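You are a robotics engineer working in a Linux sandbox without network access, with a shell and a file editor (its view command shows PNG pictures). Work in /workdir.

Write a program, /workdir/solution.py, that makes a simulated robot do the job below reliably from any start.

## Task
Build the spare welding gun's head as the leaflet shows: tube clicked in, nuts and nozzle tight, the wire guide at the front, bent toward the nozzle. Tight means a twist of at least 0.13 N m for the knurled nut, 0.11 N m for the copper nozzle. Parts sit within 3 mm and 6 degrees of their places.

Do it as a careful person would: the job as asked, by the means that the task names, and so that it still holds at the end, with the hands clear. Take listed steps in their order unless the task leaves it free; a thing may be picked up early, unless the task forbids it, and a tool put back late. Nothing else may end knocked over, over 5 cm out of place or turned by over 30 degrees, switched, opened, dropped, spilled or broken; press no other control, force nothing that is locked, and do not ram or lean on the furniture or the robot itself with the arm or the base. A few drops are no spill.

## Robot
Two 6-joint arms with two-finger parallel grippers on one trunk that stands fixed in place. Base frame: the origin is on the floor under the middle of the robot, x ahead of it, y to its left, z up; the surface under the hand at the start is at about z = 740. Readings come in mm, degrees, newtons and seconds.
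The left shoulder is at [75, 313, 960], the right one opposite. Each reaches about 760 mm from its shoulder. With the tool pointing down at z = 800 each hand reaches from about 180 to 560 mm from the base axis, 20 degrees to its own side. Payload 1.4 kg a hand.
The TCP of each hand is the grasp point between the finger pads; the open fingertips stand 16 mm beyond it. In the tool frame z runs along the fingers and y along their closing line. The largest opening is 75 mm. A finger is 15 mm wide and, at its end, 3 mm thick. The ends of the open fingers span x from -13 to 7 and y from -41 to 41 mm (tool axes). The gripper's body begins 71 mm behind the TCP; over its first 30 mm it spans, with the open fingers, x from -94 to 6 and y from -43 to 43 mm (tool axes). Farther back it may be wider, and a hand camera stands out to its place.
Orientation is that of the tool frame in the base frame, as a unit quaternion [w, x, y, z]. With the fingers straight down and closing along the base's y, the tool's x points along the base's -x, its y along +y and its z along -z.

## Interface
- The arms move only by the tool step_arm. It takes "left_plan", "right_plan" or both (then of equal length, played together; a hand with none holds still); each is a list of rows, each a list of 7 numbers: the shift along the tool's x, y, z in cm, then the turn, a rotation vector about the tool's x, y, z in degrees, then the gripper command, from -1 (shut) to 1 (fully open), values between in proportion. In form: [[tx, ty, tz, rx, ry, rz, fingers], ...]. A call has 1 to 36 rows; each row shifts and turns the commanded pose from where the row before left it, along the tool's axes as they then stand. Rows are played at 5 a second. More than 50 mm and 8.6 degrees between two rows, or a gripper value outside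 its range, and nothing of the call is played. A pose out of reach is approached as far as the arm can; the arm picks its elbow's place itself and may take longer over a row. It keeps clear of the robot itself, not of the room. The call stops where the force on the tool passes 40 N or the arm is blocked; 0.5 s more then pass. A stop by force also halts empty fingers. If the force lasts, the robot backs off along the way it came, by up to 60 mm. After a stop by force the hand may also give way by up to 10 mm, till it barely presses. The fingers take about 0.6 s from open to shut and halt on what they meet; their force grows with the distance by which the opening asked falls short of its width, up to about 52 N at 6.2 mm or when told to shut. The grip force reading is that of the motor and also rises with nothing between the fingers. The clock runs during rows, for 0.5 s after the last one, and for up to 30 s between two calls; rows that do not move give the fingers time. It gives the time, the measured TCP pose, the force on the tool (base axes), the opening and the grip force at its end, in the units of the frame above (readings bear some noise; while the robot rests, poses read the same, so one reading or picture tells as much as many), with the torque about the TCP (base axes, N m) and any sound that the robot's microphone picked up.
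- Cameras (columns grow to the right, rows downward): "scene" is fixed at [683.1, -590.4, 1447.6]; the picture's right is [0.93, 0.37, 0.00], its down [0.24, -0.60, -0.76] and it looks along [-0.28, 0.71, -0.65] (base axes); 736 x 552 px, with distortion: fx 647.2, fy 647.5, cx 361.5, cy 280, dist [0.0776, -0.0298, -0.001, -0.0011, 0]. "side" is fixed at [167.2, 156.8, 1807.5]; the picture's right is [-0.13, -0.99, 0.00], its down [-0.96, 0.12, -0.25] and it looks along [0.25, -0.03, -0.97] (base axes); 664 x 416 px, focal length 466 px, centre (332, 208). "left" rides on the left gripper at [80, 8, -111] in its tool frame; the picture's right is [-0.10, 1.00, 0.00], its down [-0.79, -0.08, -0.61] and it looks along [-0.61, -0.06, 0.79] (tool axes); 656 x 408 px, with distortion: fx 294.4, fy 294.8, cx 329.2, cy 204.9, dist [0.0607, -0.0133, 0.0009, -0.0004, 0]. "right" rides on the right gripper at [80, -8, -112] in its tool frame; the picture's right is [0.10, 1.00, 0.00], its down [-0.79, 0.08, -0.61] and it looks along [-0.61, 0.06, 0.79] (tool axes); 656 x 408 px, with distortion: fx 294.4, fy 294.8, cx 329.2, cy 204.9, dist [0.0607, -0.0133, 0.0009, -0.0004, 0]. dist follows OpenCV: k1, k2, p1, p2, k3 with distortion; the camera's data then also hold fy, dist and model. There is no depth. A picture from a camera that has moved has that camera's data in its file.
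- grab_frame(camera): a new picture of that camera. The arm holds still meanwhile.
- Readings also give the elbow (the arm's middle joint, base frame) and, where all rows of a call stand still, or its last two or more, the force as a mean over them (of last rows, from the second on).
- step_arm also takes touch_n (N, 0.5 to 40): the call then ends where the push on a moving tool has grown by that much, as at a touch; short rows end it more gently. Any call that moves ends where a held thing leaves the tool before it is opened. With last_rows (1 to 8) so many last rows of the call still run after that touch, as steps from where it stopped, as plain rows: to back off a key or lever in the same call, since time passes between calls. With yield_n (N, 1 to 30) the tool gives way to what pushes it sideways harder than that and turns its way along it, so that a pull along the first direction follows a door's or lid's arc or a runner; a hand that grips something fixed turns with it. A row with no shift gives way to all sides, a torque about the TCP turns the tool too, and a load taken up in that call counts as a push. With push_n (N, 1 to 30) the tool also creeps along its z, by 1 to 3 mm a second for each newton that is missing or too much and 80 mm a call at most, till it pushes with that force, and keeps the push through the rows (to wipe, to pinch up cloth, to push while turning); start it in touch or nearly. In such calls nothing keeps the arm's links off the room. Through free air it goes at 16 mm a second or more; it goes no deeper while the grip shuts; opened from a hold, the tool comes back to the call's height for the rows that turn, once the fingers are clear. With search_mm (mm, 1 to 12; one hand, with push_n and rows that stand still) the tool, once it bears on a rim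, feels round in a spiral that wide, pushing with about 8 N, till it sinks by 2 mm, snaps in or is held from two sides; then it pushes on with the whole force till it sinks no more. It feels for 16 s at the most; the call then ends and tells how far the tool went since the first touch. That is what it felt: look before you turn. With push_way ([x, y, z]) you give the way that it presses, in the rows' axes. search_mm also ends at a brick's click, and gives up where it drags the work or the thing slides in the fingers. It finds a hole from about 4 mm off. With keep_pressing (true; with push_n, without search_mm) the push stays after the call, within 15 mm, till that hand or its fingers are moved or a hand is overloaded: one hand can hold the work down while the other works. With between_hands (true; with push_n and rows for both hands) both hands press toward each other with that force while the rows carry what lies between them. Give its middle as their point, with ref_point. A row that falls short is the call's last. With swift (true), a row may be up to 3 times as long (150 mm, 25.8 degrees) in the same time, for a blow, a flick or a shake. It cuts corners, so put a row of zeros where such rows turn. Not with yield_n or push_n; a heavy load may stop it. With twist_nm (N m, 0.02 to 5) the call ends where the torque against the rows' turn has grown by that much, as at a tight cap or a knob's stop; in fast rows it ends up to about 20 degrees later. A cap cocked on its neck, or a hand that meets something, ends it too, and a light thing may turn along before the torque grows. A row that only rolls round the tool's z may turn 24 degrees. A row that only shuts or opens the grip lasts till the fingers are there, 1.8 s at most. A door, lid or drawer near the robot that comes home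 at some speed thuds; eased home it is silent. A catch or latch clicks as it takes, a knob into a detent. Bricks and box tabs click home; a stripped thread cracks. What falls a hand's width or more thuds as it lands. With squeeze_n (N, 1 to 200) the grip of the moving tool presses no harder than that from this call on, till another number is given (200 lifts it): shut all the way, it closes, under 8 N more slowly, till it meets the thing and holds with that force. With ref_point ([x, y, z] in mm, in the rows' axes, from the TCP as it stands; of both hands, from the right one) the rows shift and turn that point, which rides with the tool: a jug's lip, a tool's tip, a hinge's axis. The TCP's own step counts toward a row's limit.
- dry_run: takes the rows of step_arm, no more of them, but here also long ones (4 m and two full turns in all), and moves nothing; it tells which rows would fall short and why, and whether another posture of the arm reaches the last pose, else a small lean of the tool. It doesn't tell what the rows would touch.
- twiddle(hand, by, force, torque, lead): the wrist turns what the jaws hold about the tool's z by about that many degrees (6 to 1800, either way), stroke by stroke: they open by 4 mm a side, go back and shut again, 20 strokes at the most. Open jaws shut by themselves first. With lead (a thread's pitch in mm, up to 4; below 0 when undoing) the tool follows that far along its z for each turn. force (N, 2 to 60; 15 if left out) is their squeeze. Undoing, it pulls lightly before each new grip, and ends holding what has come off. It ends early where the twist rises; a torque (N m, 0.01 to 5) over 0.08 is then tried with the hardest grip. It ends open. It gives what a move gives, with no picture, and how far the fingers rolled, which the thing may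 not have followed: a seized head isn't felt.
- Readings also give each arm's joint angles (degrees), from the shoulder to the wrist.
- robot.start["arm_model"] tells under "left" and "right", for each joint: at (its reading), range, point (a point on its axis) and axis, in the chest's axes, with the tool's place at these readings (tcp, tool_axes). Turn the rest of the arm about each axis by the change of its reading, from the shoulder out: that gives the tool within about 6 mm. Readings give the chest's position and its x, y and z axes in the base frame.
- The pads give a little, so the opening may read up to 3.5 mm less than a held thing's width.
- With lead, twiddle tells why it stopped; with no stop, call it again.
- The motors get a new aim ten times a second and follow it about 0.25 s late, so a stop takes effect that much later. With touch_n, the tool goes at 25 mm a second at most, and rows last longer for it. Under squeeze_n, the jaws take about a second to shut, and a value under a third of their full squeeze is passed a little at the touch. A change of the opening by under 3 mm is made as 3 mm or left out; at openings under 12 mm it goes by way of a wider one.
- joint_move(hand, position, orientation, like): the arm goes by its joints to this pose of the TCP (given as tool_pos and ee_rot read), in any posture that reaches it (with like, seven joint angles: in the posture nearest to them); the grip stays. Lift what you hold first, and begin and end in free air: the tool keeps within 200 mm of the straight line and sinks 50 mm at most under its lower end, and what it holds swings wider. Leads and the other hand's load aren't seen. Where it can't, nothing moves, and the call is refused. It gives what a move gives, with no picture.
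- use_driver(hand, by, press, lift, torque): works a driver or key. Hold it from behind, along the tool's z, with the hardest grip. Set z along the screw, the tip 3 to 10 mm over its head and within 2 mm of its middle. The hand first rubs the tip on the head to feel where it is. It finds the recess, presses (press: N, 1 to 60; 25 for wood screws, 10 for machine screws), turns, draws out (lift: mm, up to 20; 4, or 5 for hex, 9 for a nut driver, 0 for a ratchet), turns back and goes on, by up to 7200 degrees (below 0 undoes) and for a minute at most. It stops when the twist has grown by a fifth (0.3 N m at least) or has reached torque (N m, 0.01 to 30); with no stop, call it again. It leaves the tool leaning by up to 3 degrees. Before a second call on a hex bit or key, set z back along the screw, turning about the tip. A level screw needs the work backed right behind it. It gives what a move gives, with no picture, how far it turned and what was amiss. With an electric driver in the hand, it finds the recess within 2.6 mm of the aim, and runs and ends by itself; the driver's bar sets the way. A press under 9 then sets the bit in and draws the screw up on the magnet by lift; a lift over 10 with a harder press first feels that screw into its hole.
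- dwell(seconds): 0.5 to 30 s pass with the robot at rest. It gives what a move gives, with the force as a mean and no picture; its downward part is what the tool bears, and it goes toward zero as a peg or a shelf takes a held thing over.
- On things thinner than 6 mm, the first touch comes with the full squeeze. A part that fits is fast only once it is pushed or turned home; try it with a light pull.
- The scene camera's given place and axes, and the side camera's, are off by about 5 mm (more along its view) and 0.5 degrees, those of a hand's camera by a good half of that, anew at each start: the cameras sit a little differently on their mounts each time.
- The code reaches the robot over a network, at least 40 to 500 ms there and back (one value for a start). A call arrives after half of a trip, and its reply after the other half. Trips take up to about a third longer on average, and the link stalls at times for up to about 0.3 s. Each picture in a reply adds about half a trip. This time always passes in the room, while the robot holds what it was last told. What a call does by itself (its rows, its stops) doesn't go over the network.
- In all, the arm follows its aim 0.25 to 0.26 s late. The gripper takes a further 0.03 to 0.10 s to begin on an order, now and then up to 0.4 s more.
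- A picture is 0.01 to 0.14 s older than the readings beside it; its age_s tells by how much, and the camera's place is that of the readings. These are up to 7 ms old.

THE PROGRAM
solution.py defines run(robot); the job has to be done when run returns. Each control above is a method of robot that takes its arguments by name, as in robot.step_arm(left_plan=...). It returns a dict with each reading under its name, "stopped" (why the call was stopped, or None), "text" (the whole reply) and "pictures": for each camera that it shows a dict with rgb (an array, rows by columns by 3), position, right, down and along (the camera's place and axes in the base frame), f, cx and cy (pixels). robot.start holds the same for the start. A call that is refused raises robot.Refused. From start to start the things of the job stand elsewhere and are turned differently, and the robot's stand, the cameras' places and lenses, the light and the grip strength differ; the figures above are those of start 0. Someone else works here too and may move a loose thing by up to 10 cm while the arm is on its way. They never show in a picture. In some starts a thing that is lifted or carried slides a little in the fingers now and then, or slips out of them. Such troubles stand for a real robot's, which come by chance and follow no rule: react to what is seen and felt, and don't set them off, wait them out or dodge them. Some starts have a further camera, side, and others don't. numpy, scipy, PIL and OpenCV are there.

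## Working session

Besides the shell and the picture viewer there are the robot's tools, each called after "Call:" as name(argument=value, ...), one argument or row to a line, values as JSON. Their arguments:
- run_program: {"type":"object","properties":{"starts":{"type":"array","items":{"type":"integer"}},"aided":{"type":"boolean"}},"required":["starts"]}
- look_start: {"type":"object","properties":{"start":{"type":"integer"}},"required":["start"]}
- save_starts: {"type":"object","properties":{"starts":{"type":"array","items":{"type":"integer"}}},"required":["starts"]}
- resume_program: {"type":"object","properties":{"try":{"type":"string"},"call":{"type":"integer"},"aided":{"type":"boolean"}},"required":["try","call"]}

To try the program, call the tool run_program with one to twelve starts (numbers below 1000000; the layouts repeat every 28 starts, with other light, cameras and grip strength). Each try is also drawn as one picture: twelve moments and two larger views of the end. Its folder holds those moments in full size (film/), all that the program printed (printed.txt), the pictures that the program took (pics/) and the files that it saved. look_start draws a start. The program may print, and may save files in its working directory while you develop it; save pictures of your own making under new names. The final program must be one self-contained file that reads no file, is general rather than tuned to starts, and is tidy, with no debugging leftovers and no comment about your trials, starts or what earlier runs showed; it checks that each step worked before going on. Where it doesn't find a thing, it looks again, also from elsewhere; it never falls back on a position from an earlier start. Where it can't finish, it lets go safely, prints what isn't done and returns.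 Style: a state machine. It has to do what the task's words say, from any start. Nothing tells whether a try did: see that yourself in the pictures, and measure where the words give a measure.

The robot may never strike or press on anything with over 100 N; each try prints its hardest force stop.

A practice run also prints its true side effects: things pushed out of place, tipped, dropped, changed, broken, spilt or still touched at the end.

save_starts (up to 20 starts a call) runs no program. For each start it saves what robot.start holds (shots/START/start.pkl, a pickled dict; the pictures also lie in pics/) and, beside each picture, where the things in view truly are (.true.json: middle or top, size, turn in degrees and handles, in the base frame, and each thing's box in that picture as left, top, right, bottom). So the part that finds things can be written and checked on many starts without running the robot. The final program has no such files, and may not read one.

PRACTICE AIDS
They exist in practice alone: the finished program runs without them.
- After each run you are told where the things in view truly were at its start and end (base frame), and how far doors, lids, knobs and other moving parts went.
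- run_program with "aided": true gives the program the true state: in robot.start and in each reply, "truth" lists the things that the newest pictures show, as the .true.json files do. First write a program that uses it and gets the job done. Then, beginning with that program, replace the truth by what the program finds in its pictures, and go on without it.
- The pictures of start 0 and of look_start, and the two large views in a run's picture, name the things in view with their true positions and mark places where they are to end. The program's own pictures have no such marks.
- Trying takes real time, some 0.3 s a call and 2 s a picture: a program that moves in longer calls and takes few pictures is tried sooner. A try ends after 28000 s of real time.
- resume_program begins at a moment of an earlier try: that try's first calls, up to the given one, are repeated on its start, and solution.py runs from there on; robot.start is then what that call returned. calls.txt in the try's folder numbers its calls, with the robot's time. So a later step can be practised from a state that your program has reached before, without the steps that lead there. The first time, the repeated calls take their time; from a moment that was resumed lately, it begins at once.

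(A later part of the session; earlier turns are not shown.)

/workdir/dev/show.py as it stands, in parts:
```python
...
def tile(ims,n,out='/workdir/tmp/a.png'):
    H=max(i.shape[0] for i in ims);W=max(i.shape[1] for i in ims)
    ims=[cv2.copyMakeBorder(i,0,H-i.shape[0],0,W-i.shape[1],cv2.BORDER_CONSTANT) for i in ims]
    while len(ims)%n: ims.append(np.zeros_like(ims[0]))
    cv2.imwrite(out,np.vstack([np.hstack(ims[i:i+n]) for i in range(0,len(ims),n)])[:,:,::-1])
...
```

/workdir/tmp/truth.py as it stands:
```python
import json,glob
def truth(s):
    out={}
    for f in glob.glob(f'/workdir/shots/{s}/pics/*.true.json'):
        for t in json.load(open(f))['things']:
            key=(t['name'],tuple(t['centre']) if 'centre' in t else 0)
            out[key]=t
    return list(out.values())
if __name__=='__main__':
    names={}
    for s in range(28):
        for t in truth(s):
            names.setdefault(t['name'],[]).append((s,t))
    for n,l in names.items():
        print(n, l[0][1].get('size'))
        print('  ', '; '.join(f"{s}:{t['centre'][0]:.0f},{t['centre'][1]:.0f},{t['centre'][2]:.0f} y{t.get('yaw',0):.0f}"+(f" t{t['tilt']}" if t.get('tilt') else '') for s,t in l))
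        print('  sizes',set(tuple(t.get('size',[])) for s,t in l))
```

```bash
cd /workdir; cat src/i_job.py; cat dev/devtail.py dev/short.py dev/full.py; cat dev/lib.py
```

```text
# ---------------------------------------------------------------------------------------------
# The state machine
# ---------------------------------------------------------------------------------------------

MOST_TROUBLES = 8


class Job:
    """Each state is a method that does one step and gives the next state."""

    def __init__(self, robot):
        self.room = Room(robot)
        self.lookout = Lookout(self.room)
        self.todo = list(self.lookout.parts)
        self.arm, self.move, self.failed, self.troubles = None, None, None, 0

    @property
    def part(self):
        return self.todo[0]

    def run(self, state):
        while state:
            try:
                state = state()
            except Trouble as trouble:
                print(f"Trouble: {trouble}.")
                self.failed, self.troubles = state, self.troubles + 1
                state = self.recover if self.troubles <= MOST_TROUBLES else self.give_up

    def survey(self):
        for arm in self.room.arms[::-1]:
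            self.lookout.survey(arm)
        return self.next_part

    def next_part(self):
        self.troubles = 0
        return self.plan if self.todo else self.finish

    def find(self):
        self.lookout.seek(self.part)
        return self.plan

    def plan(self):
        if not self.part.known:
            return self.find
        self.move = next_move(self.room, self.part, table_stops(self.room, self.part, self.lookout.ground))
        self.arm = self.move.arm
        return self.approach

    def approach(self):
        """Goes near the part and makes sure that it is still there."""
        move, arm, part = self.move, self.arm, self.part
        planned = part.pose
        arm.opening = move.opening
        arm.travel(arm.joints(backed_off(planned @ move.approach, move.in_upward)))
        seen = part in self.lookout.refresh(self.room.view(arm))
        moved = untwist(inverse(planned) @ part.pose)
        if norm(moved[:3]) > 15 or norm(moved[3:]) > 15:
            return self.plan
        if not seen:
            part.known = False
            raise Trouble(f"the {part.name} is not where it was")
        return self.take

    def take(self):
        move, arm, part = self.move, self.arm, self.part
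        tool = part.pose @ move.approach
        arm.advance(tool, move.in_upward, np.clip((move.opening - move.width) / 6, 0.7, 2))
        off = untwist(inverse(tool) @ arm.tool) * [1, 0, 1, 0, 1, 0]
        arm.shut(30 if part.kind == "plate" else 200)
        if abs(arm.gap - move.width + 1.5) > 3.5 or arm.gap < 0.5:
            raise Trouble(f"the {part.name} is not between the fingers")
        lift = max(move.lift, part.over_head * (part.goal[2, 3] + part.rise + 5 - part.pose[2, 3])) + 12
        arm.take_on(part, move.grasp @ twist(off), 1.5 + move.skew / 6)
        lifted = shift(z=lift) @ arm.tool
        arm.glide(lifted)
        arm.settle(lifted, 8, 6, 2)
        return self.fit if move.stop is None else self.set_down

    def let_go(self, opening, upward):
        arm = self.arm
        arm.unload()
        arm.opening = opening
        arm.glide(backed_off(arm.tool, upward))

    def set_down(self):
        """Leaves the part on the table, to be taken anew."""
        arm, part = self.arm, self.part
        stop = self.move.goal if self.move.stop is not None else resting_place(self.room, arm, self.lookout.ground)

        def at(height):
            return shift(z=height) @ stop @ inverse(part.node.pose)

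        arm.travel(arm.joints(at(30)))
        self.lookout.sight(arm)
        for height in (14, 6, -1):
            arm.glide(at(height), pace=5, gain=0.8)
        arm.settle(at(0), 5, 1.5, 1)
        self.let_go(self.move.release, self.move.out_upward or self.move.stop is None)
        self.lookout.put(part, stop, 3, 4)
        return self.plan

    def fit(self):
        fitting = Fitting(self.lookout, self.move)
        self.arm.travel(self.arm.joints(fitting.at(self.part.rise + 20)))
        self.lookout.sight(self.arm)
        if not fitting.feasible():
            return self.set_down
        fitting.run()
        self.part.fast = self.part.kind not in TIGHT
        self.let_go(self.move.release, self.move.out_upward)
        return self.check

    def screw(self):
        screwing = Screwing(self.room, self.part)
        arm = self.arm = screwing.arm
        arm.opening = screwing.opening
        start = screwing.at(screwing.arc)
        arm.travel(arm.joints(backed_off(start, screwing.upward)))
        self.lookout.measure_head(self.room.view(arm))
        arm.advance(start, screwing.upward, 2)
        screwing.run()
        self.part.fast = True
        arm.opening = screwing.opening
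        arm.glide(backed_off(arm.tool, screwing.upward))
        return self.check

    def check(self):
        """Sees whether the part sits in its place, or ready to be screwed down."""
        part, last = self.part, None
        loose_thread = part.kind in TIGHT and not part.fast
        for off in self.lookout.inspect(self.arm, part):
            if norm(off[:2]) < 2.5 and norm(off[3:5]) < 5 and off[2] < (part.rise if loose_thread else 2.5):
                break
            last = part.pose
        else:
            part.known, part.fast = last is not None, part.loose_fit
            if part.known:
                self.lookout.put(part, last, 1, 2)
            raise Trouble(f"the {part.name} does not sit in its place")
        if loose_thread:
            return self.screw
        if not part.fast:
            raise Trouble(f"the {part.name} is not fast")
        self.room.belief.reset(part.node, part.goal, variances(0.4, 0.4, 0.3, 0.3, 0.3, 0.6))
        part.fitted = True
        print(f"The {part.name} is in its place.")
        self.todo.pop(0)
        return self.next_part

    def recover(self):
        """Frees the hand and goes on from what is still true."""
        arm = self.arm
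        if arm is None:
            return self.survey
        arm.resync()
        arm.still(3)
        if not arm.load and arm.gap > 1.5:
            arm.opening = min(max(arm.gap + 10, arm.opening), FULL_GAP)
        part = self.part
        rise = part.goal[2, 3] + part.rise + 15 - part.pose[2, 3] if arm.load and part.over_head else 30
        arm.glide(shift(z=max(rise, 10)) @ arm.tool, pace=8, gain=0)
        if arm.load:
            return self.set_down
        return self.check if part.over_head and self.failed != self.check else self.plan

    def give_up(self):
        for part in self.todo:
            print(f"Not done: {part.name}.")
        try:
            if self.arm and self.arm.load:
                self.set_down()
        except Trouble as trouble:
            print(f"Trouble: {trouble}.")
        return self.finish

    def finish(self):
        for arm in self.room.arms:
            try:
                arm.park()
            except Trouble as trouble:
                print(f"Trouble: {trouble}.")
        return None


def run(robot):
    job = Job(robot)
    job.run(job.survey)

# ---- development only
import pickle, time, os
np.set_printoptions(precision=2,suppress=True,linewidth=200)
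DEV=dict(calls=0,views=[],t0=time.time())
_call=Room.call
def _count(self,name,**kw):
    DEV['calls']+=1; r=_call(self,name,**kw); self.readings.pop('pictures',None)
    LOG.append(dict(call=DEV['calls'],name=name,kw={k:v for k,v in kw.items() if 'plan' not in k},text=r['text'],q=[a.q for a in self.arms],cmd=[a.command for a in self.arms],tool=[a.tool for a in self.arms]))
    if r.get('stopped'): say(f"   [{DEV['calls']}] stopped:",r['stopped'].replace('; the commanded pose is now the measured one',' (c=m)'))
    for line in r['text'].split('\n'):
        if 'out of reach' in line: say(f"   [{DEV['calls']}] !!",line[-110:])
        if any(w in line.lower() for w in ('sound','click','thud','crack','heard','microphone')): say(f"   [{DEV['calls']}] !!",line)
    return r
Room.call=_count
_view=Room.view
def _keep(self,arm):
    reply=self.call("grab_frame",camera=arm.hand); data=reply["pictures"][arm.hand]
    DEV['views'].append(dict(data=data,hand=arm.hand,call=DEV['calls'],readings=dict(self.readings),fits=[]))
    return View(data,arm,self.belief,self.things,self.arms)
Room.view=_keep
_accepts=View.accepts
def _logm(self,thing,m,least):
    ok=_accepts(self,thing,m,least); d=untwist(inverse(inverse(self.arm.camera)@thing.pose)@m.pose)
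    DEV['views'][-1]['fits'].append((thing.name,m.pose,ok,m.quality,self.colour_share(thing.shape,m.pose),0,m.samples,d))
    return ok
View.accepts=_logm
def fits(names=None):
    v=DEV['views'][-1]; return f"v{len(DEV['views'])-1} "+'; '.join(f"{f[0][:4]}{'' if f[2] else ' FAIL'} q{f[3]:.2f} c{f[4]:.2f} n{f[6]}" for f in v['fits'] if names is None or f[0] in names)
def checkpoint(job,name):
    robot=job.room.robot; job.room.robot=None
    pickle.dump((job,DEV['calls']),open(f'ck_{name}.pkl','wb')); job.room.robot=robot
    say(f"== checkpoint {name} call {DEV['calls']} t={job.room.readings['t']} real={time.time()-DEV['t0']:.0f}")
def restore(robot,path):
    import sys
    class U(pickle.Unpickler):
        def find_class(self,m,n): return globals()[n] if n in globals() and isinstance(globals()[n],type) and not m.startswith(('numpy','scipy','builtins')) else super().find_class(m,n)
    job,DEV['calls']=U(open(path,'rb')).load(); job.room.robot=robot; return job
def dump(): pickle.dump(DEV['views'],open('views.pkl','wb')); pickle.dump(LOG,open('log.pkl','wb'))
def _register():
    import sys,types
    m=types.ModuleType('soldev'); sys.modules['soldev']=m
    for n,c in list(globals().items()):
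        if isinstance(c,type) and c.__module__==Room.__module__ and c is not Room: c.__module__='soldev'; setattr(m,n,c)
    Room.__module__='soldev'; m.Room=Room
_register()


LOG=[]
TRACE=open('trace.txt','w')
def say(*a): print(*a,file=TRACE,flush=True)
def f1(v): return '['+' '.join(f'{x:.1f}' for x in v)+']'
def tru(room,name,near=None):
    T=[t for t in room.readings.get('truth',[]) if t['name']==name]
    if near is not None and T: T=[min(T,key=lambda t:norm(np.array(t['centre'][:2])-near))]
    return ' | '.join(f"{t['centre']} yaw {t['yaw']} tilt {t['tilt']} z {t['foot_top_z']}" for t in T)
def _note(self,tag,height=0):
    arm=self.arm; goal=self.move.goal; d=untwist(self.part.pose@inverse(goal)); lead=arm.poses(arm.command)[-1][:3,3]-arm.tool[:3,3]
    say(f"  [{DEV['calls']}] {tag:6s} off {f1(self.offset-[0,0,height])} rot {f1(d[3:])} lead {f1(lead)} F {f1(arm.reading('wrist_force'))}",
        (fits([self.part.name])+' '+tru(arm.room,self.part.name,apply(inverse(arm.room.base.pose),self.part.pose[:3,3])[:2])) if tag=='hover' else '')
Fitting.note=_note
_stroke=Screwing.stroke
def _logs(self,torque):
    c=DEV['calls']; r=_stroke(self,torque); a=self.arm
    say(f"  [{DEV['calls']}] stroke {torque} -> {r[0]:.0f} {r[1]} calls {DEV['calls']-c} gap {a.gap} M {a.reading('moment')[2]} F {f1(a.reading('wrist_force'))} off {f1((a.tool-self.at(self.angle))[:3,3])}"); return r
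Screwing.stroke=_logs
_sinit=Screwing.__init__
def _logi(self,room,part):
    _sinit(self,room,part); say(f"  screwing {self.arm.hand} arc {self.arc} tilt {180-lean(self.grasp):.0f} tip {FINGERS[1].height(self.grasp):.1f}")
Screwing.__init__=_logi
_inspect=Lookout.inspect
def _login(self,arm,part):
    for off in _inspect(self,arm,part):
        say('  inspect',f1(off),'v%d q%.2f c%.2f'%(len(DEV['views'])-1,*DEV['views'][-1]['fits'][-1][3:5]),tru(self.room,part.name,apply(inverse(self.room.base.pose),part.goal[:3,3])[:2])); yield off
Lookout.inspect=_login
def drive(job,state,until=None):
    "Job.run with a trace and checkpoints"
    room=job.room; line=[]
    try:
        while state:
            name=state.__name__; n=11-len(job.todo)
            if name=='next_part' or name=='screw':
                checkpoint(job,f"{n}{'s'*(name=='screw')}")
            if until and until(job,name): break
            say(f"[{DEV['calls']}] t={room.readings['t']:.0f} {name.upper()} {job.part.name if job.todo else ''}")
            try:
                state=state()
                if name=='plan' and state.__name__=='approach':
                    m=job.move; say(f"  {m.arm.hand} width {m.width} open {m.opening:.0f} skew {m.skew} tilt {180-lean(job.part.pose@m.approach):.0f}->{180-lean(m.goal@m.grasp):.0f} tcp {f1(m.grasp[:3,3])} {'FIT' if m.stop is None else 'STAGE '+f1(m.stop[:2,3])} at {f1(job.part.pose[:3,3])} lean {lean(job.part.pose):.0f}")
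                if name=='approach': say('  ',fits())
                if name=='survey': say('  unknown:',[t.name for t in room.things if not t.known and t.name!='stand'])
            except Trouble as trouble:
                print(f"[{DEV['calls']}] Trouble in {name}: {trouble}."); say(f"[{DEV['calls']}] TROUBLE {trouble}")
                job.failed=state; job.troubles+=1; state=job.recover if job.troubles<=DEV.get('most',MOST_TROUBLES) else job.give_up
    finally:
        dump(); print(f"end: calls {DEV['calls']} t={room.readings['t']} real={time.time()-DEV['t0']:.0f} todo {len(job.todo)}")

_play=Arm.play
_press=Arm.press
def _logp(self,point,forces):
    t0=self.tool
    def play(*a,**k):
        r=_play(self,*a,**k); d=untwist(self.tool@inverse(t0)); say(f"  [{DEV['calls']}] press moved {f1(apply(self.tool@inverse(t0),point)-point)} rot {f1(d[3:])} dq {f1(self.command-self.q)} F {f1(self.reading('wrist_force'))} gap {self.gap}"); return r
    self.play=play
    try: return _press(self,point,forces)
    finally: del self.play
Arm.press=_logp
_doubt=ArmModel.doubt
def _logd(self): say(f"  [{DEV['calls']}] DOUBT",fits()); _doubt(self)
ArmModel.doubt=_logd
DEV['most']=2
_frun=Fitting.run
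def _frun2(self):
    _frun(self)
    if self.part.kind=='wire': say('wire click:',self.arm.press(self.part.pose[:3,3],PUSHES)); self.note('pressed')
Fitting.run=_frun2
def run(robot):
    job=Job(robot); job.todo=[p for p in job.todo if p.kind not in TIGHT]; drive(job,job.survey)
def run(robot):
    job=Job(robot); drive(job,job.survey)
import glob,sys,pickle,time,os
_src=''.join(open(f).read() for f in sorted(glob.glob('/workdir/src/*.py')))
open('/workdir/tmp/all.py','w').write(_src)
exec(compile(_src,'/workdir/tmp/all.py','exec'))
sys.path[:0]=['/workdir/tmp','/workdir/dev']
from truth import truth
from show import load,tile,crop,plot
np.set_printoptions(precision=2,suppress=True,linewidth=200)
def start(s): return pickle.load(open(f'/workdir/shots/{s}/start.pkl','rb'))
def overlay(pic,items,f=3,box=None,pad=12):
    P=[pic.edge_model(sh,M)[0] for sh,M in items]; A=np.vstack(P)
    if box is None:
        if not len(A): return pic.rgb[::-1,::-1].copy()
        lo=np.maximum(A.min(0)-pad,0).astype(int); hi=np.minimum(A.max(0)+pad,pic.size).astype(int)
    else: lo=np.array(box[:2]); hi=np.array(box[2:])
    if f>20: f=f/max(hi-lo)
    im=cv2.resize(pic.rgb[lo[1]:hi[1],lo[0]:hi[0]],None,fx=f,fy=f,interpolation=cv2.INTER_CUBIC)
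    for u in A: cv2.circle(im,tuple(np.round(((u-lo+.5)*f-.5)*16).astype(int)),14,(255,0,255),-1,cv2.LINE_AA,4)
    return np.ascontiguousarray(im[::-1,::-1])
def views(run,st='*'): return pickle.load(open(glob.glob(f'/workdir/runs/{int(run):03d}_start{st}/views.pkl')[0],'rb'))
SH={t.name:t.shape for t in parts_in_order()}; SH.update(gun=gun_shape(),leaflet=leaflet_shape(),block=block_shape(),stand=stand_shape())
def vshow(V,idx,n=3,scale=.66,box=None,names=None,marks=True):
    ims=[]
    for i in idx:
        v=V[i]; p=Picture(v['data']); items=[(SH[f[0]],f[1]) for f in v['fits'] if marks and (names is None or f[0] in names)]
        im=overlay(p,items or [(OPEN_JAWS,shift(z=-500))],scale,box=box or (0,0,656,408)); cv2.putText(im,f"{i} {v['hand'][0]}",(2,14),0,.5,(0,255,255),1); ims.append(im)
    tile(ims,n)
PAL=dict(green=(0,200,0),blue=(0,80,255),red=(255,0,0),copper=(255,130,0),brass=(255,255,0),grey=(150,200,255),dark=(160,0,160),wood=(70,70,70))
def cmap(p):
    im=sum(p.colours[c][...,None]*np.array(v) for c,v in PAL.items()); im=np.maximum(im,p.colours['white'][...,None]*255)
    return np.clip(im,0,255).astype(np.uint8)[::-1,::-1]
def load_ck(path):
    class U(pickle.Unpickler):
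        def find_class(self,m,n): return globals()[n] if m=='soldev' else super().find_class(m,n)
    return U(open(path,'rb')).load()[0]
def gun_in_base(s):
    T=truth(s); tube=[t for t in T if t['name']=='scale tube']; wire=[t for t in T if t['name']=='wire guide']
    t=tube[0]; G=shift(t['centre'][0],t['centre'][1],740)@turn(2,t['yaw'])
    return G@shift(-250,15,0)
class Fake:
    def __init__(s,st): s.start=start(st)
def true_job(s,robot=None):
    job=Job(robot or Fake(s)); room=job.room; G=gun_in_base(s); room.base.pose=inverse(G); L=job.lookout; L.gun.known=True
    T=truth(s); used=[]
    for part in L.parts:
        t=[t for t in T if t['name']==part.name and t not in used][0]; used.append(t)
        R=turn(2,t['yaw'])@turn(0,t['tilt'] if t['tilt']>20 else 0); c=part.shape.corners; mid=(c.min(0)+c.max(0))/2
        P=inverse(G)@shift(*t['centre'])@R@shift(*-mid)
        if part.kind not in('tube','wire'): P=shift(z=-part.shape.height(P))@P
        L.put(part,P,0,0); L.ground.append(P[:2,3].copy())
    L.put(L.block,shift(250,20),0,0)
    L.put(L.leaflet,shift(50,max(200,max(p.pose[1,3] for p in L.parts)+65)),0,0)
    return job
```

```bash
cd /workdir; ls runs/037_start0; grep -n "checkpoint" runs/037_start0/trace.txt; sed -n '/checkpoint 9/,$p' runs/037_start0/trace.txt | cut -c1-260
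```

```text
calls.txt
ck_10.pkl
ck_11.pkl
ck_3.pkl
ck_4.pkl
ck_5.pkl
ck_6.pkl
ck_7.pkl
ck_8.pkl
ck_9.pkl
film
film.png
log.pkl
pics
printed.txt
solution.py
trace.txt
views.pkl
3:== checkpoint 3 call 26 t=42.6 real=60
34:== checkpoint 4 call 69 t=116.1 real=177
57:== checkpoint 5 call 98 t=159.6 real=240
78:== checkpoint 6 call 129 t=204.2 real=313
96:== checkpoint 7 call 156 t=245.8 real=374
112:== checkpoint 8 call 178 t=280.0 real=426
134:== checkpoint 9 call 208 t=326.5 real=517
183:== checkpoint 10 call 291 t=446.6 real=735
208:== checkpoint 11 call 323 t=494.4 real=819
== checkpoint 9 call 208 t=326.5 real=517
[208] t=326 NEXT_PART guide arm
[208] t=326 PLAN guide arm
  left width 27.5 open 46 skew 0.0 tilt 10->10 tcp [0.0 4.7 21.4] STAGE [-160.0 -135.0] at [-100.5 51.4 -0.2] lean 0
[208] t=326 APPROACH guide arm
   v56 gun q0.76 c0.36 n188; coll q0.79 c0.76 n46; focu q0.85 c0.76 n46; fron q0.85 c0.74 n41; seal q0.60 c0.70 n40; cove q0.86 c0.84 n38; guid q0.84 c0.96 n126
[211] t=341 TAKE guide arm
[219] t=349 SET_DOWN guide arm
[225] t=359 PLAN guide arm
  left width 17.7 open 36 skew 0.0 tilt 20->20 tcp [-0.0 -37.4 20.4] FIT at [-160.0 -135.0 0.0] lean 0
[225] t=359 APPROACH guide arm
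   v58 gun q0.79 c0.53 n161; coll q0.74 c0.72 n37; focu q0.88 c0.71 n34; fron q0.88 c0.79 n47; knur q0.81 c0.58 n87; guid q0.84 c0.74 n133
[227] t=369 TAKE guide arm
[234] t=376 FIT guide arm
  [238] hover  off [-0.4 1.2 3.4] rot [-0.1 0.2 0.1] lead [1.0 0.3 2.4] F [0.6 -0.8 -0.2] v60 guid q0.78 c0.81 n69 [484.0, 67.0, 952.0] yaw -90.0 tilt 2 z [945.0, 959.0]
  [240] hover  off [-0.3 0.9 -0.5] rot [-0.2 0.5 -0.1] lead [1.2 -0.1 6.3] F [1.7 -1.5 1.3] v61 guid q0.79 c0.84 n69 [484.0, 67.0, 948.0] yaw -91.0 tilt 2 z [941.0, 955.0]
  [242] hover  off [0.4 0.4 2.6] rot [0.3 0.1 -0.2] lead [0.8 -0.1 6.3] F [2.6 -2.1 -0.2] v62 guid q0.79 c0.81 n69 [483.0, 67.0, 951.0] yaw -91.0 tilt 1 z [944.0, 958.0]
  [244] land   off [-0.0 0.1 -6.5] rot [0.3 0.1 -0.1] lead [1.1 -0.0 5.2] F [6.9 -4.8 1.4] 
  [244] lower  off [-0.0 0.1 0.0] rot [0.3 0.1 -0.1] lead [1.1 -0.0 5.2] F [6.9 -4.8 1.4] 
  [245] lower  off [0.1 -0.7 0.8] rot [0.2 0.1 -0.1] lead [1.0 0.9 5.8] F [0.9 0.7 0.2] 
  [246] lower  off [0.2 -0.3 1.6] rot [0.3 0.1 -0.1] lead [0.9 0.6 5.2] F [1.9 -1.4 -0.7] 
  [247] lower  off [0.9 0.1 3.9] rot [0.5 0.0 -0.1] lead [0.4 0.3 3.0] F [4.4 -2.0 0.3] 
  [248] lower  off [0.2 -0.0 3.4] rot [0.4 0.1 0.0] lead [0.9 0.4 3.3] F [0.5 -1.0 0.1] 
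  [251] hover  off [2.1 -0.5 9.6] rot [-0.1 -0.5 -0.2] lead [0.1 1.3 0.7] F [2.0 -0.4 0.4] v63 guid q0.82 c0.84 n58 [482.0, 65.0, 906.0] yaw -91.0 tilt 1 z [899.0, 913.0]
  [253] hover  off [1.6 -0.2 5.4] rot [-0.1 -0.3 0.2] lead [-1.1 1.2 0.4] F [1.3 -1.7 0.0] v64 guid q0.82 c0.85 n58 [482.0, 66.0, 902.0] yaw -90.0 tilt 1 z [895.0, 908.0]
  [255] hover  off [1.0 -0.3 1.3] rot [-0.2 -0.2 -0.0] lead [-1.5 1.4 3.4] F [-1.2 0.6 -0.5] v65 guid q0.81 c0.88 n58 [482.0, 66.0, 898.0] yaw -90.0 tilt 1 z [891.0, 904.0]
  [257] hover  off [0.0 -1.1 2.4] rot [-0.5 -0.0 0.1] lead [-1.9 2.0 4.3] F [-4.8 3.4 -2.4] v66 guid q0.80 c0.85 n56 [482.0, 67.0, 898.0] yaw -90.0 tilt 1 z [892.0, 905.0]
  [258] land   off [-0.3 2.1 1.0] rot [0.2 -0.4 0.3] lead [-0.9 -0.3 -1.5] F [-3.1 2.4 0.6] 
  [260] hover  off [0.4 0.3 5.2] rot [-0.0 -0.1 0.1] lead [-1.3 0.9 1.6] F [0.2 -1.1 0.2] v67 guid q0.84 c0.83 n56 [483.0, 67.0, 901.0] yaw -90.0 tilt 1 z [895.0, 908.0]
  [261] land   off [1.3 2.2 0.9] rot [0.7 -0.4 0.1] lead [-2.6 -0.7 -4.0] F [2.2 -1.1 3.8] 
  [263] hover  off [0.4 0.7 6.6] rot [0.0 -0.1 0.0] lead [-0.9 1.0 0.2] F [0.5 0.4 -0.9] v68 guid q0.83 c0.83 n56 [483.0, 67.0, 903.0] yaw -90.0 tilt 1 z [896.0, 909.0]
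  [265] hover  off [0.4 0.4 3.9] rot [0.1 -0.2 -0.0] lead [-0.4 0.8 1.0] F [0.2 -0.4 -0.1] v69 guid q0.84 c0.84 n56 [483.0, 67.0, 900.0] yaw -90.0 tilt 1 z [893.0, 906.0]
  [267] hover  off [0.3 0.1 3.3] rot [-0.1 -0.1 0.0] lead [0.4 1.0 1.5] F [-0.2 0.8 -1.2] v70 guid q0.83 c0.86 n56 [483.0, 67.0, 900.0] yaw -90.0 tilt 1 z [893.0, 906.0]
  [269] hover  off [2.0 0.2 5.0] rot [0.2 -0.2 -0.0] lead [-0.3 0.5 0.4] F [1.0 -0.3 -0.2] v71 guid q0.82 c0.86 n58 [483.0, 65.0, 901.0] yaw -91.0 tilt 1 z [895.0, 908.0]
  [270] land   off [1.8 1.0 0.7] rot [0.4 -0.2 0.1] lead [-0.7 0.0 -5.0] F [1.5 -0.9 2.9] 
  [272] hover  off [1.7 0.2 5.2] rot [0.3 -0.0 0.0] lead [-2.3 1.4 0.4] F [-4.5 3.1 -1.9] v72 guid q0.84 c0.86 n58 [483.0, 66.0, 901.0] yaw -91.0 tilt 1 z [895.0, 908.0]
  [274] hover  off [1.3 1.3 4.6] rot [-0.0 0.1 0.1] lead [-2.2 0.4 0.1] F [0.8 0.1 -0.4] v73 guid q0.82 c0.85 n58 [484.0, 66.0, 901.0] yaw -91.0 tilt 1 z [894.0, 907.0]
  [276] hover  off [-1.1 0.1 1.6] rot [-0.3 0.4 0.1] lead [-2.3 0.5 2.7] F [-0.6 -1.0 0.6] v74 guid q0.81 c0.85 n56 [483.0, 68.0, 898.0] yaw -91.0 tilt 1 z [891.0, 904.0]
  [277] land   off [-0.9 1.2 0.8] rot [0.2 0.1 0.1] lead [-2.0 0.7 -2.9] F [1.5 -1.2 2.7] 
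  [279] hover  off [-1.6 -1.1 2.2] rot [-0.3 0.3 0.0] lead [-0.7 0.5 2.4] F [-3.1 2.3 -1.6] v75 guid q0.81 c0.86 n54 [482.0, 69.0, 898.0] yaw -91.0 tilt 1 z [891.0, 905.0]
  [281] hover  off [-0.9 -0.9 1.5] rot [-0.1 0.2 0.0] lead [-0.7 0.4 4.0] F [0.5 -0.6 -1.0] v76 guid q0.82 c0.87 n56 [482.0, 68.0, 897.0] yaw -91.0 tilt 1 z [890.0, 904.0]
  [283] hover  off [-1.0 -0.9 3.4] rot [-0.3 0.2 -0.1] lead [-0.3 0.4 3.6] F [1.4 -1.3 -1.2] v77 guid q0.76 c0.87 n56 [482.0, 68.0, 899.0] yaw -91.0 tilt 1 z [892.0, 906.0]
  [285] hover  off [-0.7 -0.6 3.0] rot [-0.0 0.0 0.1] lead [0.2 -0.2 4.2] F [2.3 -0.2 -0.7] v78 guid q0.76 c0.86 n56 [482.0, 68.0, 899.0] yaw -90.0 tilt 1 z [892.0, 905.0]
  [286] land   off [-0.4 -1.6 -4.2] rot [-0.0 0.0 0.1] lead [0.3 0.6 3.7] F [4.5 -1.9 0.4] 
  [286] lower  off [-0.4 -1.6 0.0] rot [-0.0 0.0 0.1] lead [0.3 0.6 3.7] F [4.5 -1.9 0.4] 
  [287] lower  off [-0.2 -0.1 5.4] rot [0.4 -0.2 0.1] lead [0.1 0.6 -0.6] F [-0.2 0.7 2.3] 
  [288] lower  off [0.0 0.2 8.1] rot [0.4 -0.3 0.3] lead [-0.2 0.2 -3.3] F [0.9 -0.8 2.7] 
[290] t=447 CHECK guide arm
  inspect [0.4 0.2 0.7 -0.1 -0.1 -0.1] v79 q0.83 c0.78 [483.0, 67.0, 885.0] yaw -90.0 tilt 0 z [879.0, 891.0]
== checkpoint 10 call 291 t=446.6 real=735
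[291] t=447 NEXT_PART wire guide
[291] t=447 PLAN wire guide
  right width 13 open 31 skew 0 tilt 30->30 tcp [-0.0 -3.7 34.5] FIT at [250.0 54.7 8.1] lean 0
[291] t=447 APPROACH wire guide
   v80 wire q0.85 c0.82 n94
[294] t=455 TAKE wire guide
[302] t=464 FIT wire guide
  [306] hover  off [-2.7 -1.1 -1.4] rot [-0.2 -0.6 -0.1] lead [0.0 1.5 3.6] F [2.2 2.8 1.5] v82 wire q0.85 c0.87 n64 [471.0, 70.0, 941.0] yaw -91.0 tilt 1 z [889.0, 993.0]
  [308] hover  off [-0.6 -0.7 0.8] rot [0.6 -0.3 0.1] lead [0.2 3.0 4.7] F [6.4 8.1 2.4] v83 wire q0.86 c0.84 n63 [471.0, 68.0, 943.0] yaw -91.0 tilt 1 z [891.0, 995.0]
  [310] hover  off [-0.1 1.2 3.1] rot [0.9 0.1 0.0] lead [0.5 2.4 5.1] F [1.2 3.4 2.0] v84 wire q0.87 c0.87 n65 [472.0, 67.0, 946.0] yaw -91.0 tilt 1 z [894.0, 998.0]
  [312] hover  off [-0.2 0.5 2.3] rot [0.2 -0.1 0.1] lead [0.6 1.9 6.2] F [1.0 3.4 0.9] v85 wire q0.87 c0.87 n65 [472.0, 67.0, 945.0] yaw -91.0 tilt 2 z [893.0, 998.0]
  [313] land   off [-0.3 0.5 -3.2] rot [0.1 0.1 0.1] lead [0.8 1.9 4.7] F [1.9 2.7 0.5] 
  [313] lower  off [-0.3 0.5 0.0] rot [0.1 0.1 0.1] lead [0.8 1.9 4.7] F [1.9 2.7 0.5] 
  [314] lower  off [0.7 0.7 0.1] rot [-0.1 -0.2 0.2] lead [-0.1 1.8 6.5] F [1.7 2.8 -0.3] 
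  [315] lower  off [0.1 0.9 6.1] rot [0.2 0.3 0.2] lead [0.1 1.7 0.4] F [1.9 2.7 2.2] 
  [317] press moved [-1.0 -3.9 -5.9] rot [-1.1 -0.4 0.5] dq [-0.3 2.7 2.3 2.8 -1.3 -0.2] F [3.5 4.0 9.2] gap 12.2
  [318] press moved [0.2 -5.2 -8.5] rot [-1.6 -0.7 0.5] dq [-0.2 4.7 3.4 4.7 -2.0 -0.2] F [1.6 2.5 13.8] gap 12.2
  [319] press moved [-0.3 -6.7 -11.1] rot [-2.0 -0.7 0.7] dq [-0.2 6.8 4.5 6.8 -2.7 -0.2] F [-0.1 0.1 19.5] gap 12.2
  [320] press moved [0.9 -8.7 -14.9] rot [-2.4 -1.2 0.8] dq [-0.3 8.7 5.6 8.6 -3.6 -0.2] F [-3.0 -3.2 20.8] gap 12.2
  [321] press moved [1.4 -0.6 -1.9] rot [-0.3 -0.5 0.1] dq [-0.2 -0.4 -0.3 -0.2 -0.4 -0.1] F [-1.3 0.5 -0.7] gap 12.2
wire click: False
  [321] pressed off [1.5 0.5 0.3] rot [0.0 -0.2 0.1] lead [-1.0 2.1 5.3] F [-1.3 0.5 -0.7] 
[322] t=494 CHECK wire guide
  inspect [0.0 -0.0 -2.3 1.7 -0.1 -0.2] v86 q0.84 c0.91 [467.0, 66.0, 924.0] yaw -91.0 tilt 5 z [871.0, 977.0]
== checkpoint 11 call 323 t=494.4 real=819
[323] t=494 NEXT_PART 
[323] t=494 FINISH 
```

```bash
cd /workdir; ls tmp/*.png | head -50; cat start0/pics/000_scene.json | head -40; ls shots/0 shots/0/pics
```

```text
tmp/a.png
tmp/b.png
tmp/ov0.png
tmp/ov1.png
tmp/ov2.png
{"position": [683.1, -590.4, 1447.6], "right": [0.93, 0.3677, 0.0], "down": [0.2381, -0.6023, -0.7619], "along": [-0.2801, 0.7086, -0.6477], "f": 647.2, "cx": 361.5, "cy": 280.0, "fy": 647.5, "dist": [0.0776, -0.0298, -0.001, -0.0011, 0], "model": "radial", "age_s": 0.075}shots/0:
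pics
start.pkl

shots/0/pics:
000_left.json
000_left.png
000_left.true.json
000_right.json
000_right.png
000_right.true.json
000_scene.json
000_scene.png
000_scene.true.json
000_side.json
000_side.png
000_side.true.json
```

```bash
cd /workdir; ls runs; ls runs/004_start*/pics runs/005_start*/pics | head -60; cat shots/0/pics/000_scene.true.json | head -c 3500
```

```text
003_start2
004_start0
005_start0
006_start14
007_start14
008_start14
009_start0
009_start14
010_start0
010_start14
011_start0
012_start0
013_start0
014_start0
015_start0
016_start0
017_start0
018_start0
019_start0
020_start0
021_start0
022_start0
023_start0
024_start0
025_start0
026_start0
027_start0
028_start0
029_start0
030_start0
031_start0
032_start0
032_start14
033_start0
033_start14
033_start21
033_start3
033_start4
033_start9
034_start0
034_start14
034_start21
034_start3
035_start0
035_start14
035_start21
035_start3
036_start1
037_start0
037_start14
037_start3
037_start4
runs/004_start0/pics:
000_left.json
000_left.png
000_right.json
000_right.png
000_scene.json
000_scene.png
000_side.json
000_side.png
006_right.json
006_right.png
008_right.json
008_right.png
010_right.json
010_right.png
012_right.json
012_right.png
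016_left.json
016_left.png
018_left.json
018_left.png
021_left.json
021_left.png
023_left.json
023_left.png

runs/005_start0/pics:
000_left.json
000_left.png
000_right.json
000_right.png
000_scene.json
000_scene.png
000_side.json
000_side.png
006_right.json
006_right.png
008_right.json
008_right.png
010_right.json
010_right.png
012_right.json
012_right.png
016_right.json
016_right.png
019_right.json
019_right.png
024_right.json
024_right.png
029_right.json
029_right.png
034_right.json
034_right.png
039_right.json
039_right.png
041_right.json
041_right.png
047_left.json
047_left.png
049_left.json
{"time_s": 0.0, "things": [{"name": "collimator lens", "centre": [354.0, 302.0, 746.0], "size": [72.0, 40.0, 12.0], "yaw": 110.0, "tilt": 0, "foot_top_z": [740.0, 752.0], "box": [362, 220, 386, 250]}, {"name": "focus lens", "centre": [538.0, 261.0, 746.0], "size": [72.0, 40.0, 12.0], "yaw": 149.0, "tilt": 0, "foot_top_z": [740.0, 752.0], "box": [444, 254, 492, 290]}, {"name": "seal frame", "centre": [503.0, 400.0, 744.0], "size": [72.0, 40.0, 9.0], "yaw": 180.0, "tilt": 0, "foot_top_z": [740.0, 749.0], "box": [447, 212, 491, 235]}, {"name": "cover glass", "centre": [614.0, 359.0, 746.0], "size": [72.0, 40.0, 12.0], "yaw": 39.0, "tilt": 0, "foot_top_z": [740.0, 752.0], "box": [501, 236, 551, 262]}, {"name": "front plate", "centre": [368.0, 173.0, 752.0], "size": [72.0, 40.0, 24.0], "yaw": -41.0, "tilt": 0, "foot_top_z": [740.0, 764.0], "box": [333, 262, 375, 299]}, {"name": "guide arm", "centre": [563.0, 161.0, 746.0], "size": [28.0, 59.0, 12.0], "yaw": 60.0, "tilt": 0, "foot_top_z": [740.0, 752.0], "box": [448, 298, 487, 330]}, {"name": "wire guide", "centre": [561.0, -182.0, 800.0], "size": [13.0, 30.0, 104.0], "yaw": -90.0, "tilt": 0, "foot_top_z": [748.0, 852.0], "box": [379,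 451, 409, 497]}, {"name": "knurled nut", "centre": [448.0, 187.0, 750.0], "size": [20.0, 20.0, 21.0], "yaw": -75.0, "tilt": 0, "foot_top_z": [740.0, 761.0], "box": [397, 275, 410, 291]}, {"name": "knurled nut", "centre": [378.0, 87.0, 750.0], "size": [20.0, 20.0, 21.0], "yaw": 177.0, "tilt": 0, "foot_top_z": [740.0, 761.0], "box": [332, 303, 345, 320]}, {"name": "scale tube", "centre": [483.0, -182.0, 783.0], "size": [15.0, 15.0, 71.0], "yaw": -90.0, "tilt": 0, "foot_top_z": [748.0, 819.0], "box": [323, 441, 337, 477]}, {"name": "copper nozzle", "centre": [397.0, -244.0, 749.0], "size": [22.0, 22.0, 36.0], "yaw": 171.0, "tilt": 108, "foot_top_z": [733.0, 765.0], "box": [228, 491, 259, 507]}, {"name": "blue work t-shirt", "centre": [496.0, -558.0, 777.0], "corners": [[582.0, -603.0, 798.0], [614.0, -460.0, 741.0], [420.0, -424.0, 742.0], [391.0, -672.0, 751.0]], "top_z": 848.0, "own_corners": [[398.0, -598.0, 742.0], [491.0, -525.0, 743.0], [405.0, -445.0, 741.0], [448.0, -615.0, 741.0]], "lies_open": 0.14, "neck": [603.0, -456.0, 742.0]}]}
```

```bash
cd /workdir; cat > dev/lf.py <<'E'
from lib import *
from PIL import Image
import glob
fs=sorted(glob.glob('/workdir/runs/004_start0/pics/0*_[lr]*.png')+glob.glob('/workdir/runs/005_start0/pics/0*_[lr]*.png'))
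ims=[]
for f in fs:
    im=np.array(Image.open(f).convert('RGB'))[::-1,::-1]; im=cv2.resize(im,None,fx=.35,fy=.35); cv2.putText(im,f.split('/')[3][:3]+' '+f.split('/')[-1][:6],(2,12),0,.4,(0,255,255),1); ims.append(im)
tile(ims,6)
E
cd dev; python lf.py
```

```text
(no output)
```

View /workdir/tmp/a.png

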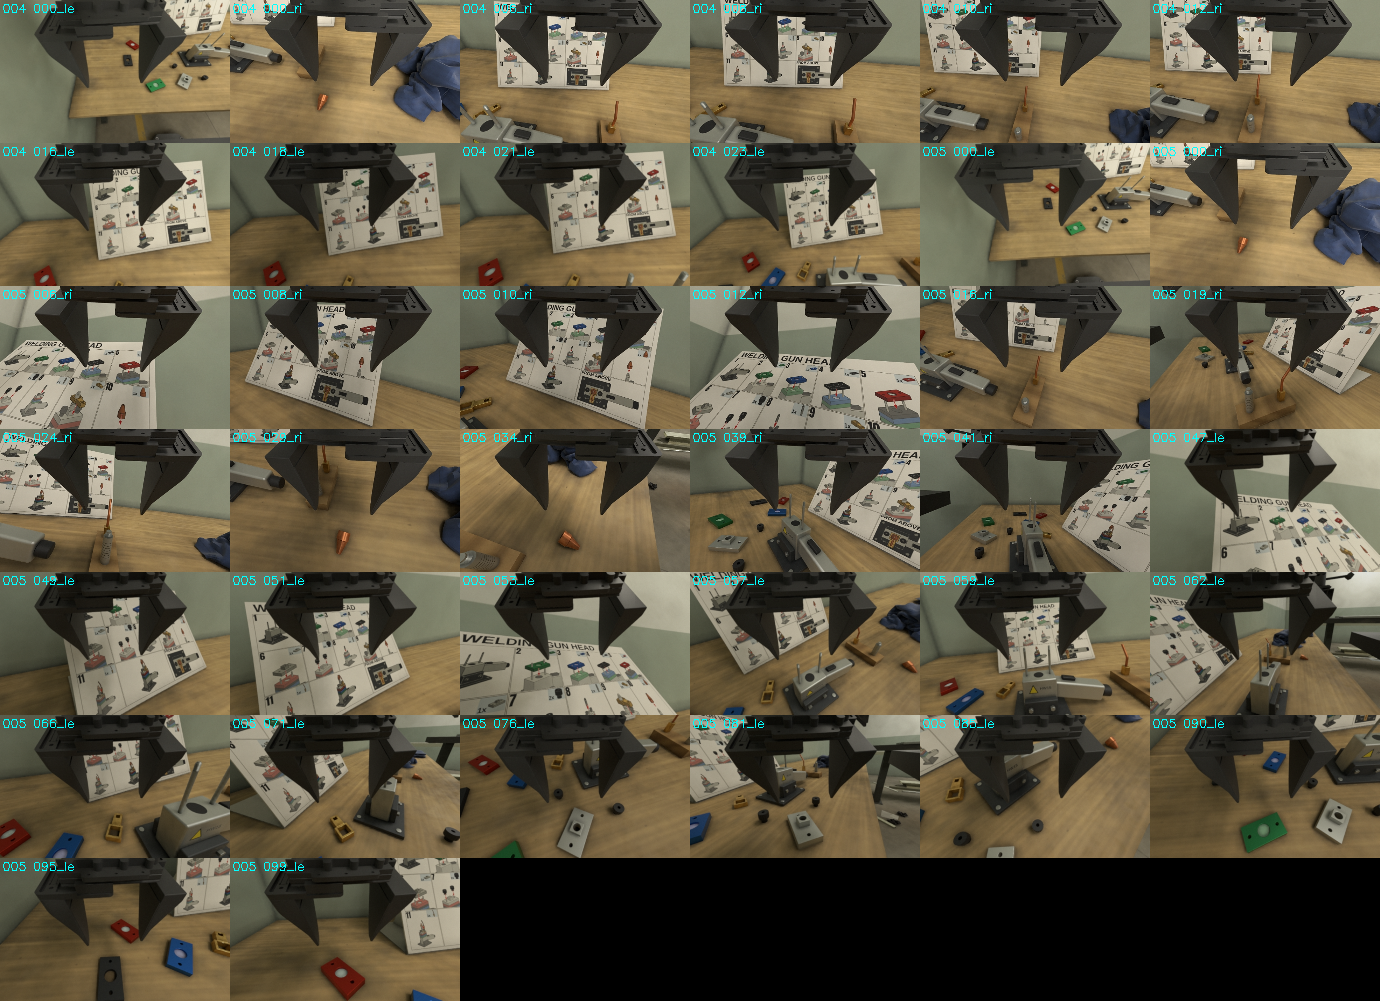

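```bash
cd /workdir; cat > dev/lf.py <<'E'
from lib import *
from PIL import Image
R='/workdir/runs/005_start0/pics/'
ims=[]
for f,b in (('006_right',(0,170,460,408)),('008_right',(40,130,560,408)),('010_right',(130,100,620,408)),('051_left',(40,130,560,408))):
    im=np.array(Image.open(R+f+'.png').convert('RGB'))[::-1,::-1][b[1]:b[3],b[0]:b[2]]; k=900/im.shape[1]; ims.append(cv2.resize(im,None,fx=k,fy=k,interpolation=cv2.INTER_CUBIC))
tile(ims,2)
E
cd dev; python lf.py
```

```text
(no output)
```

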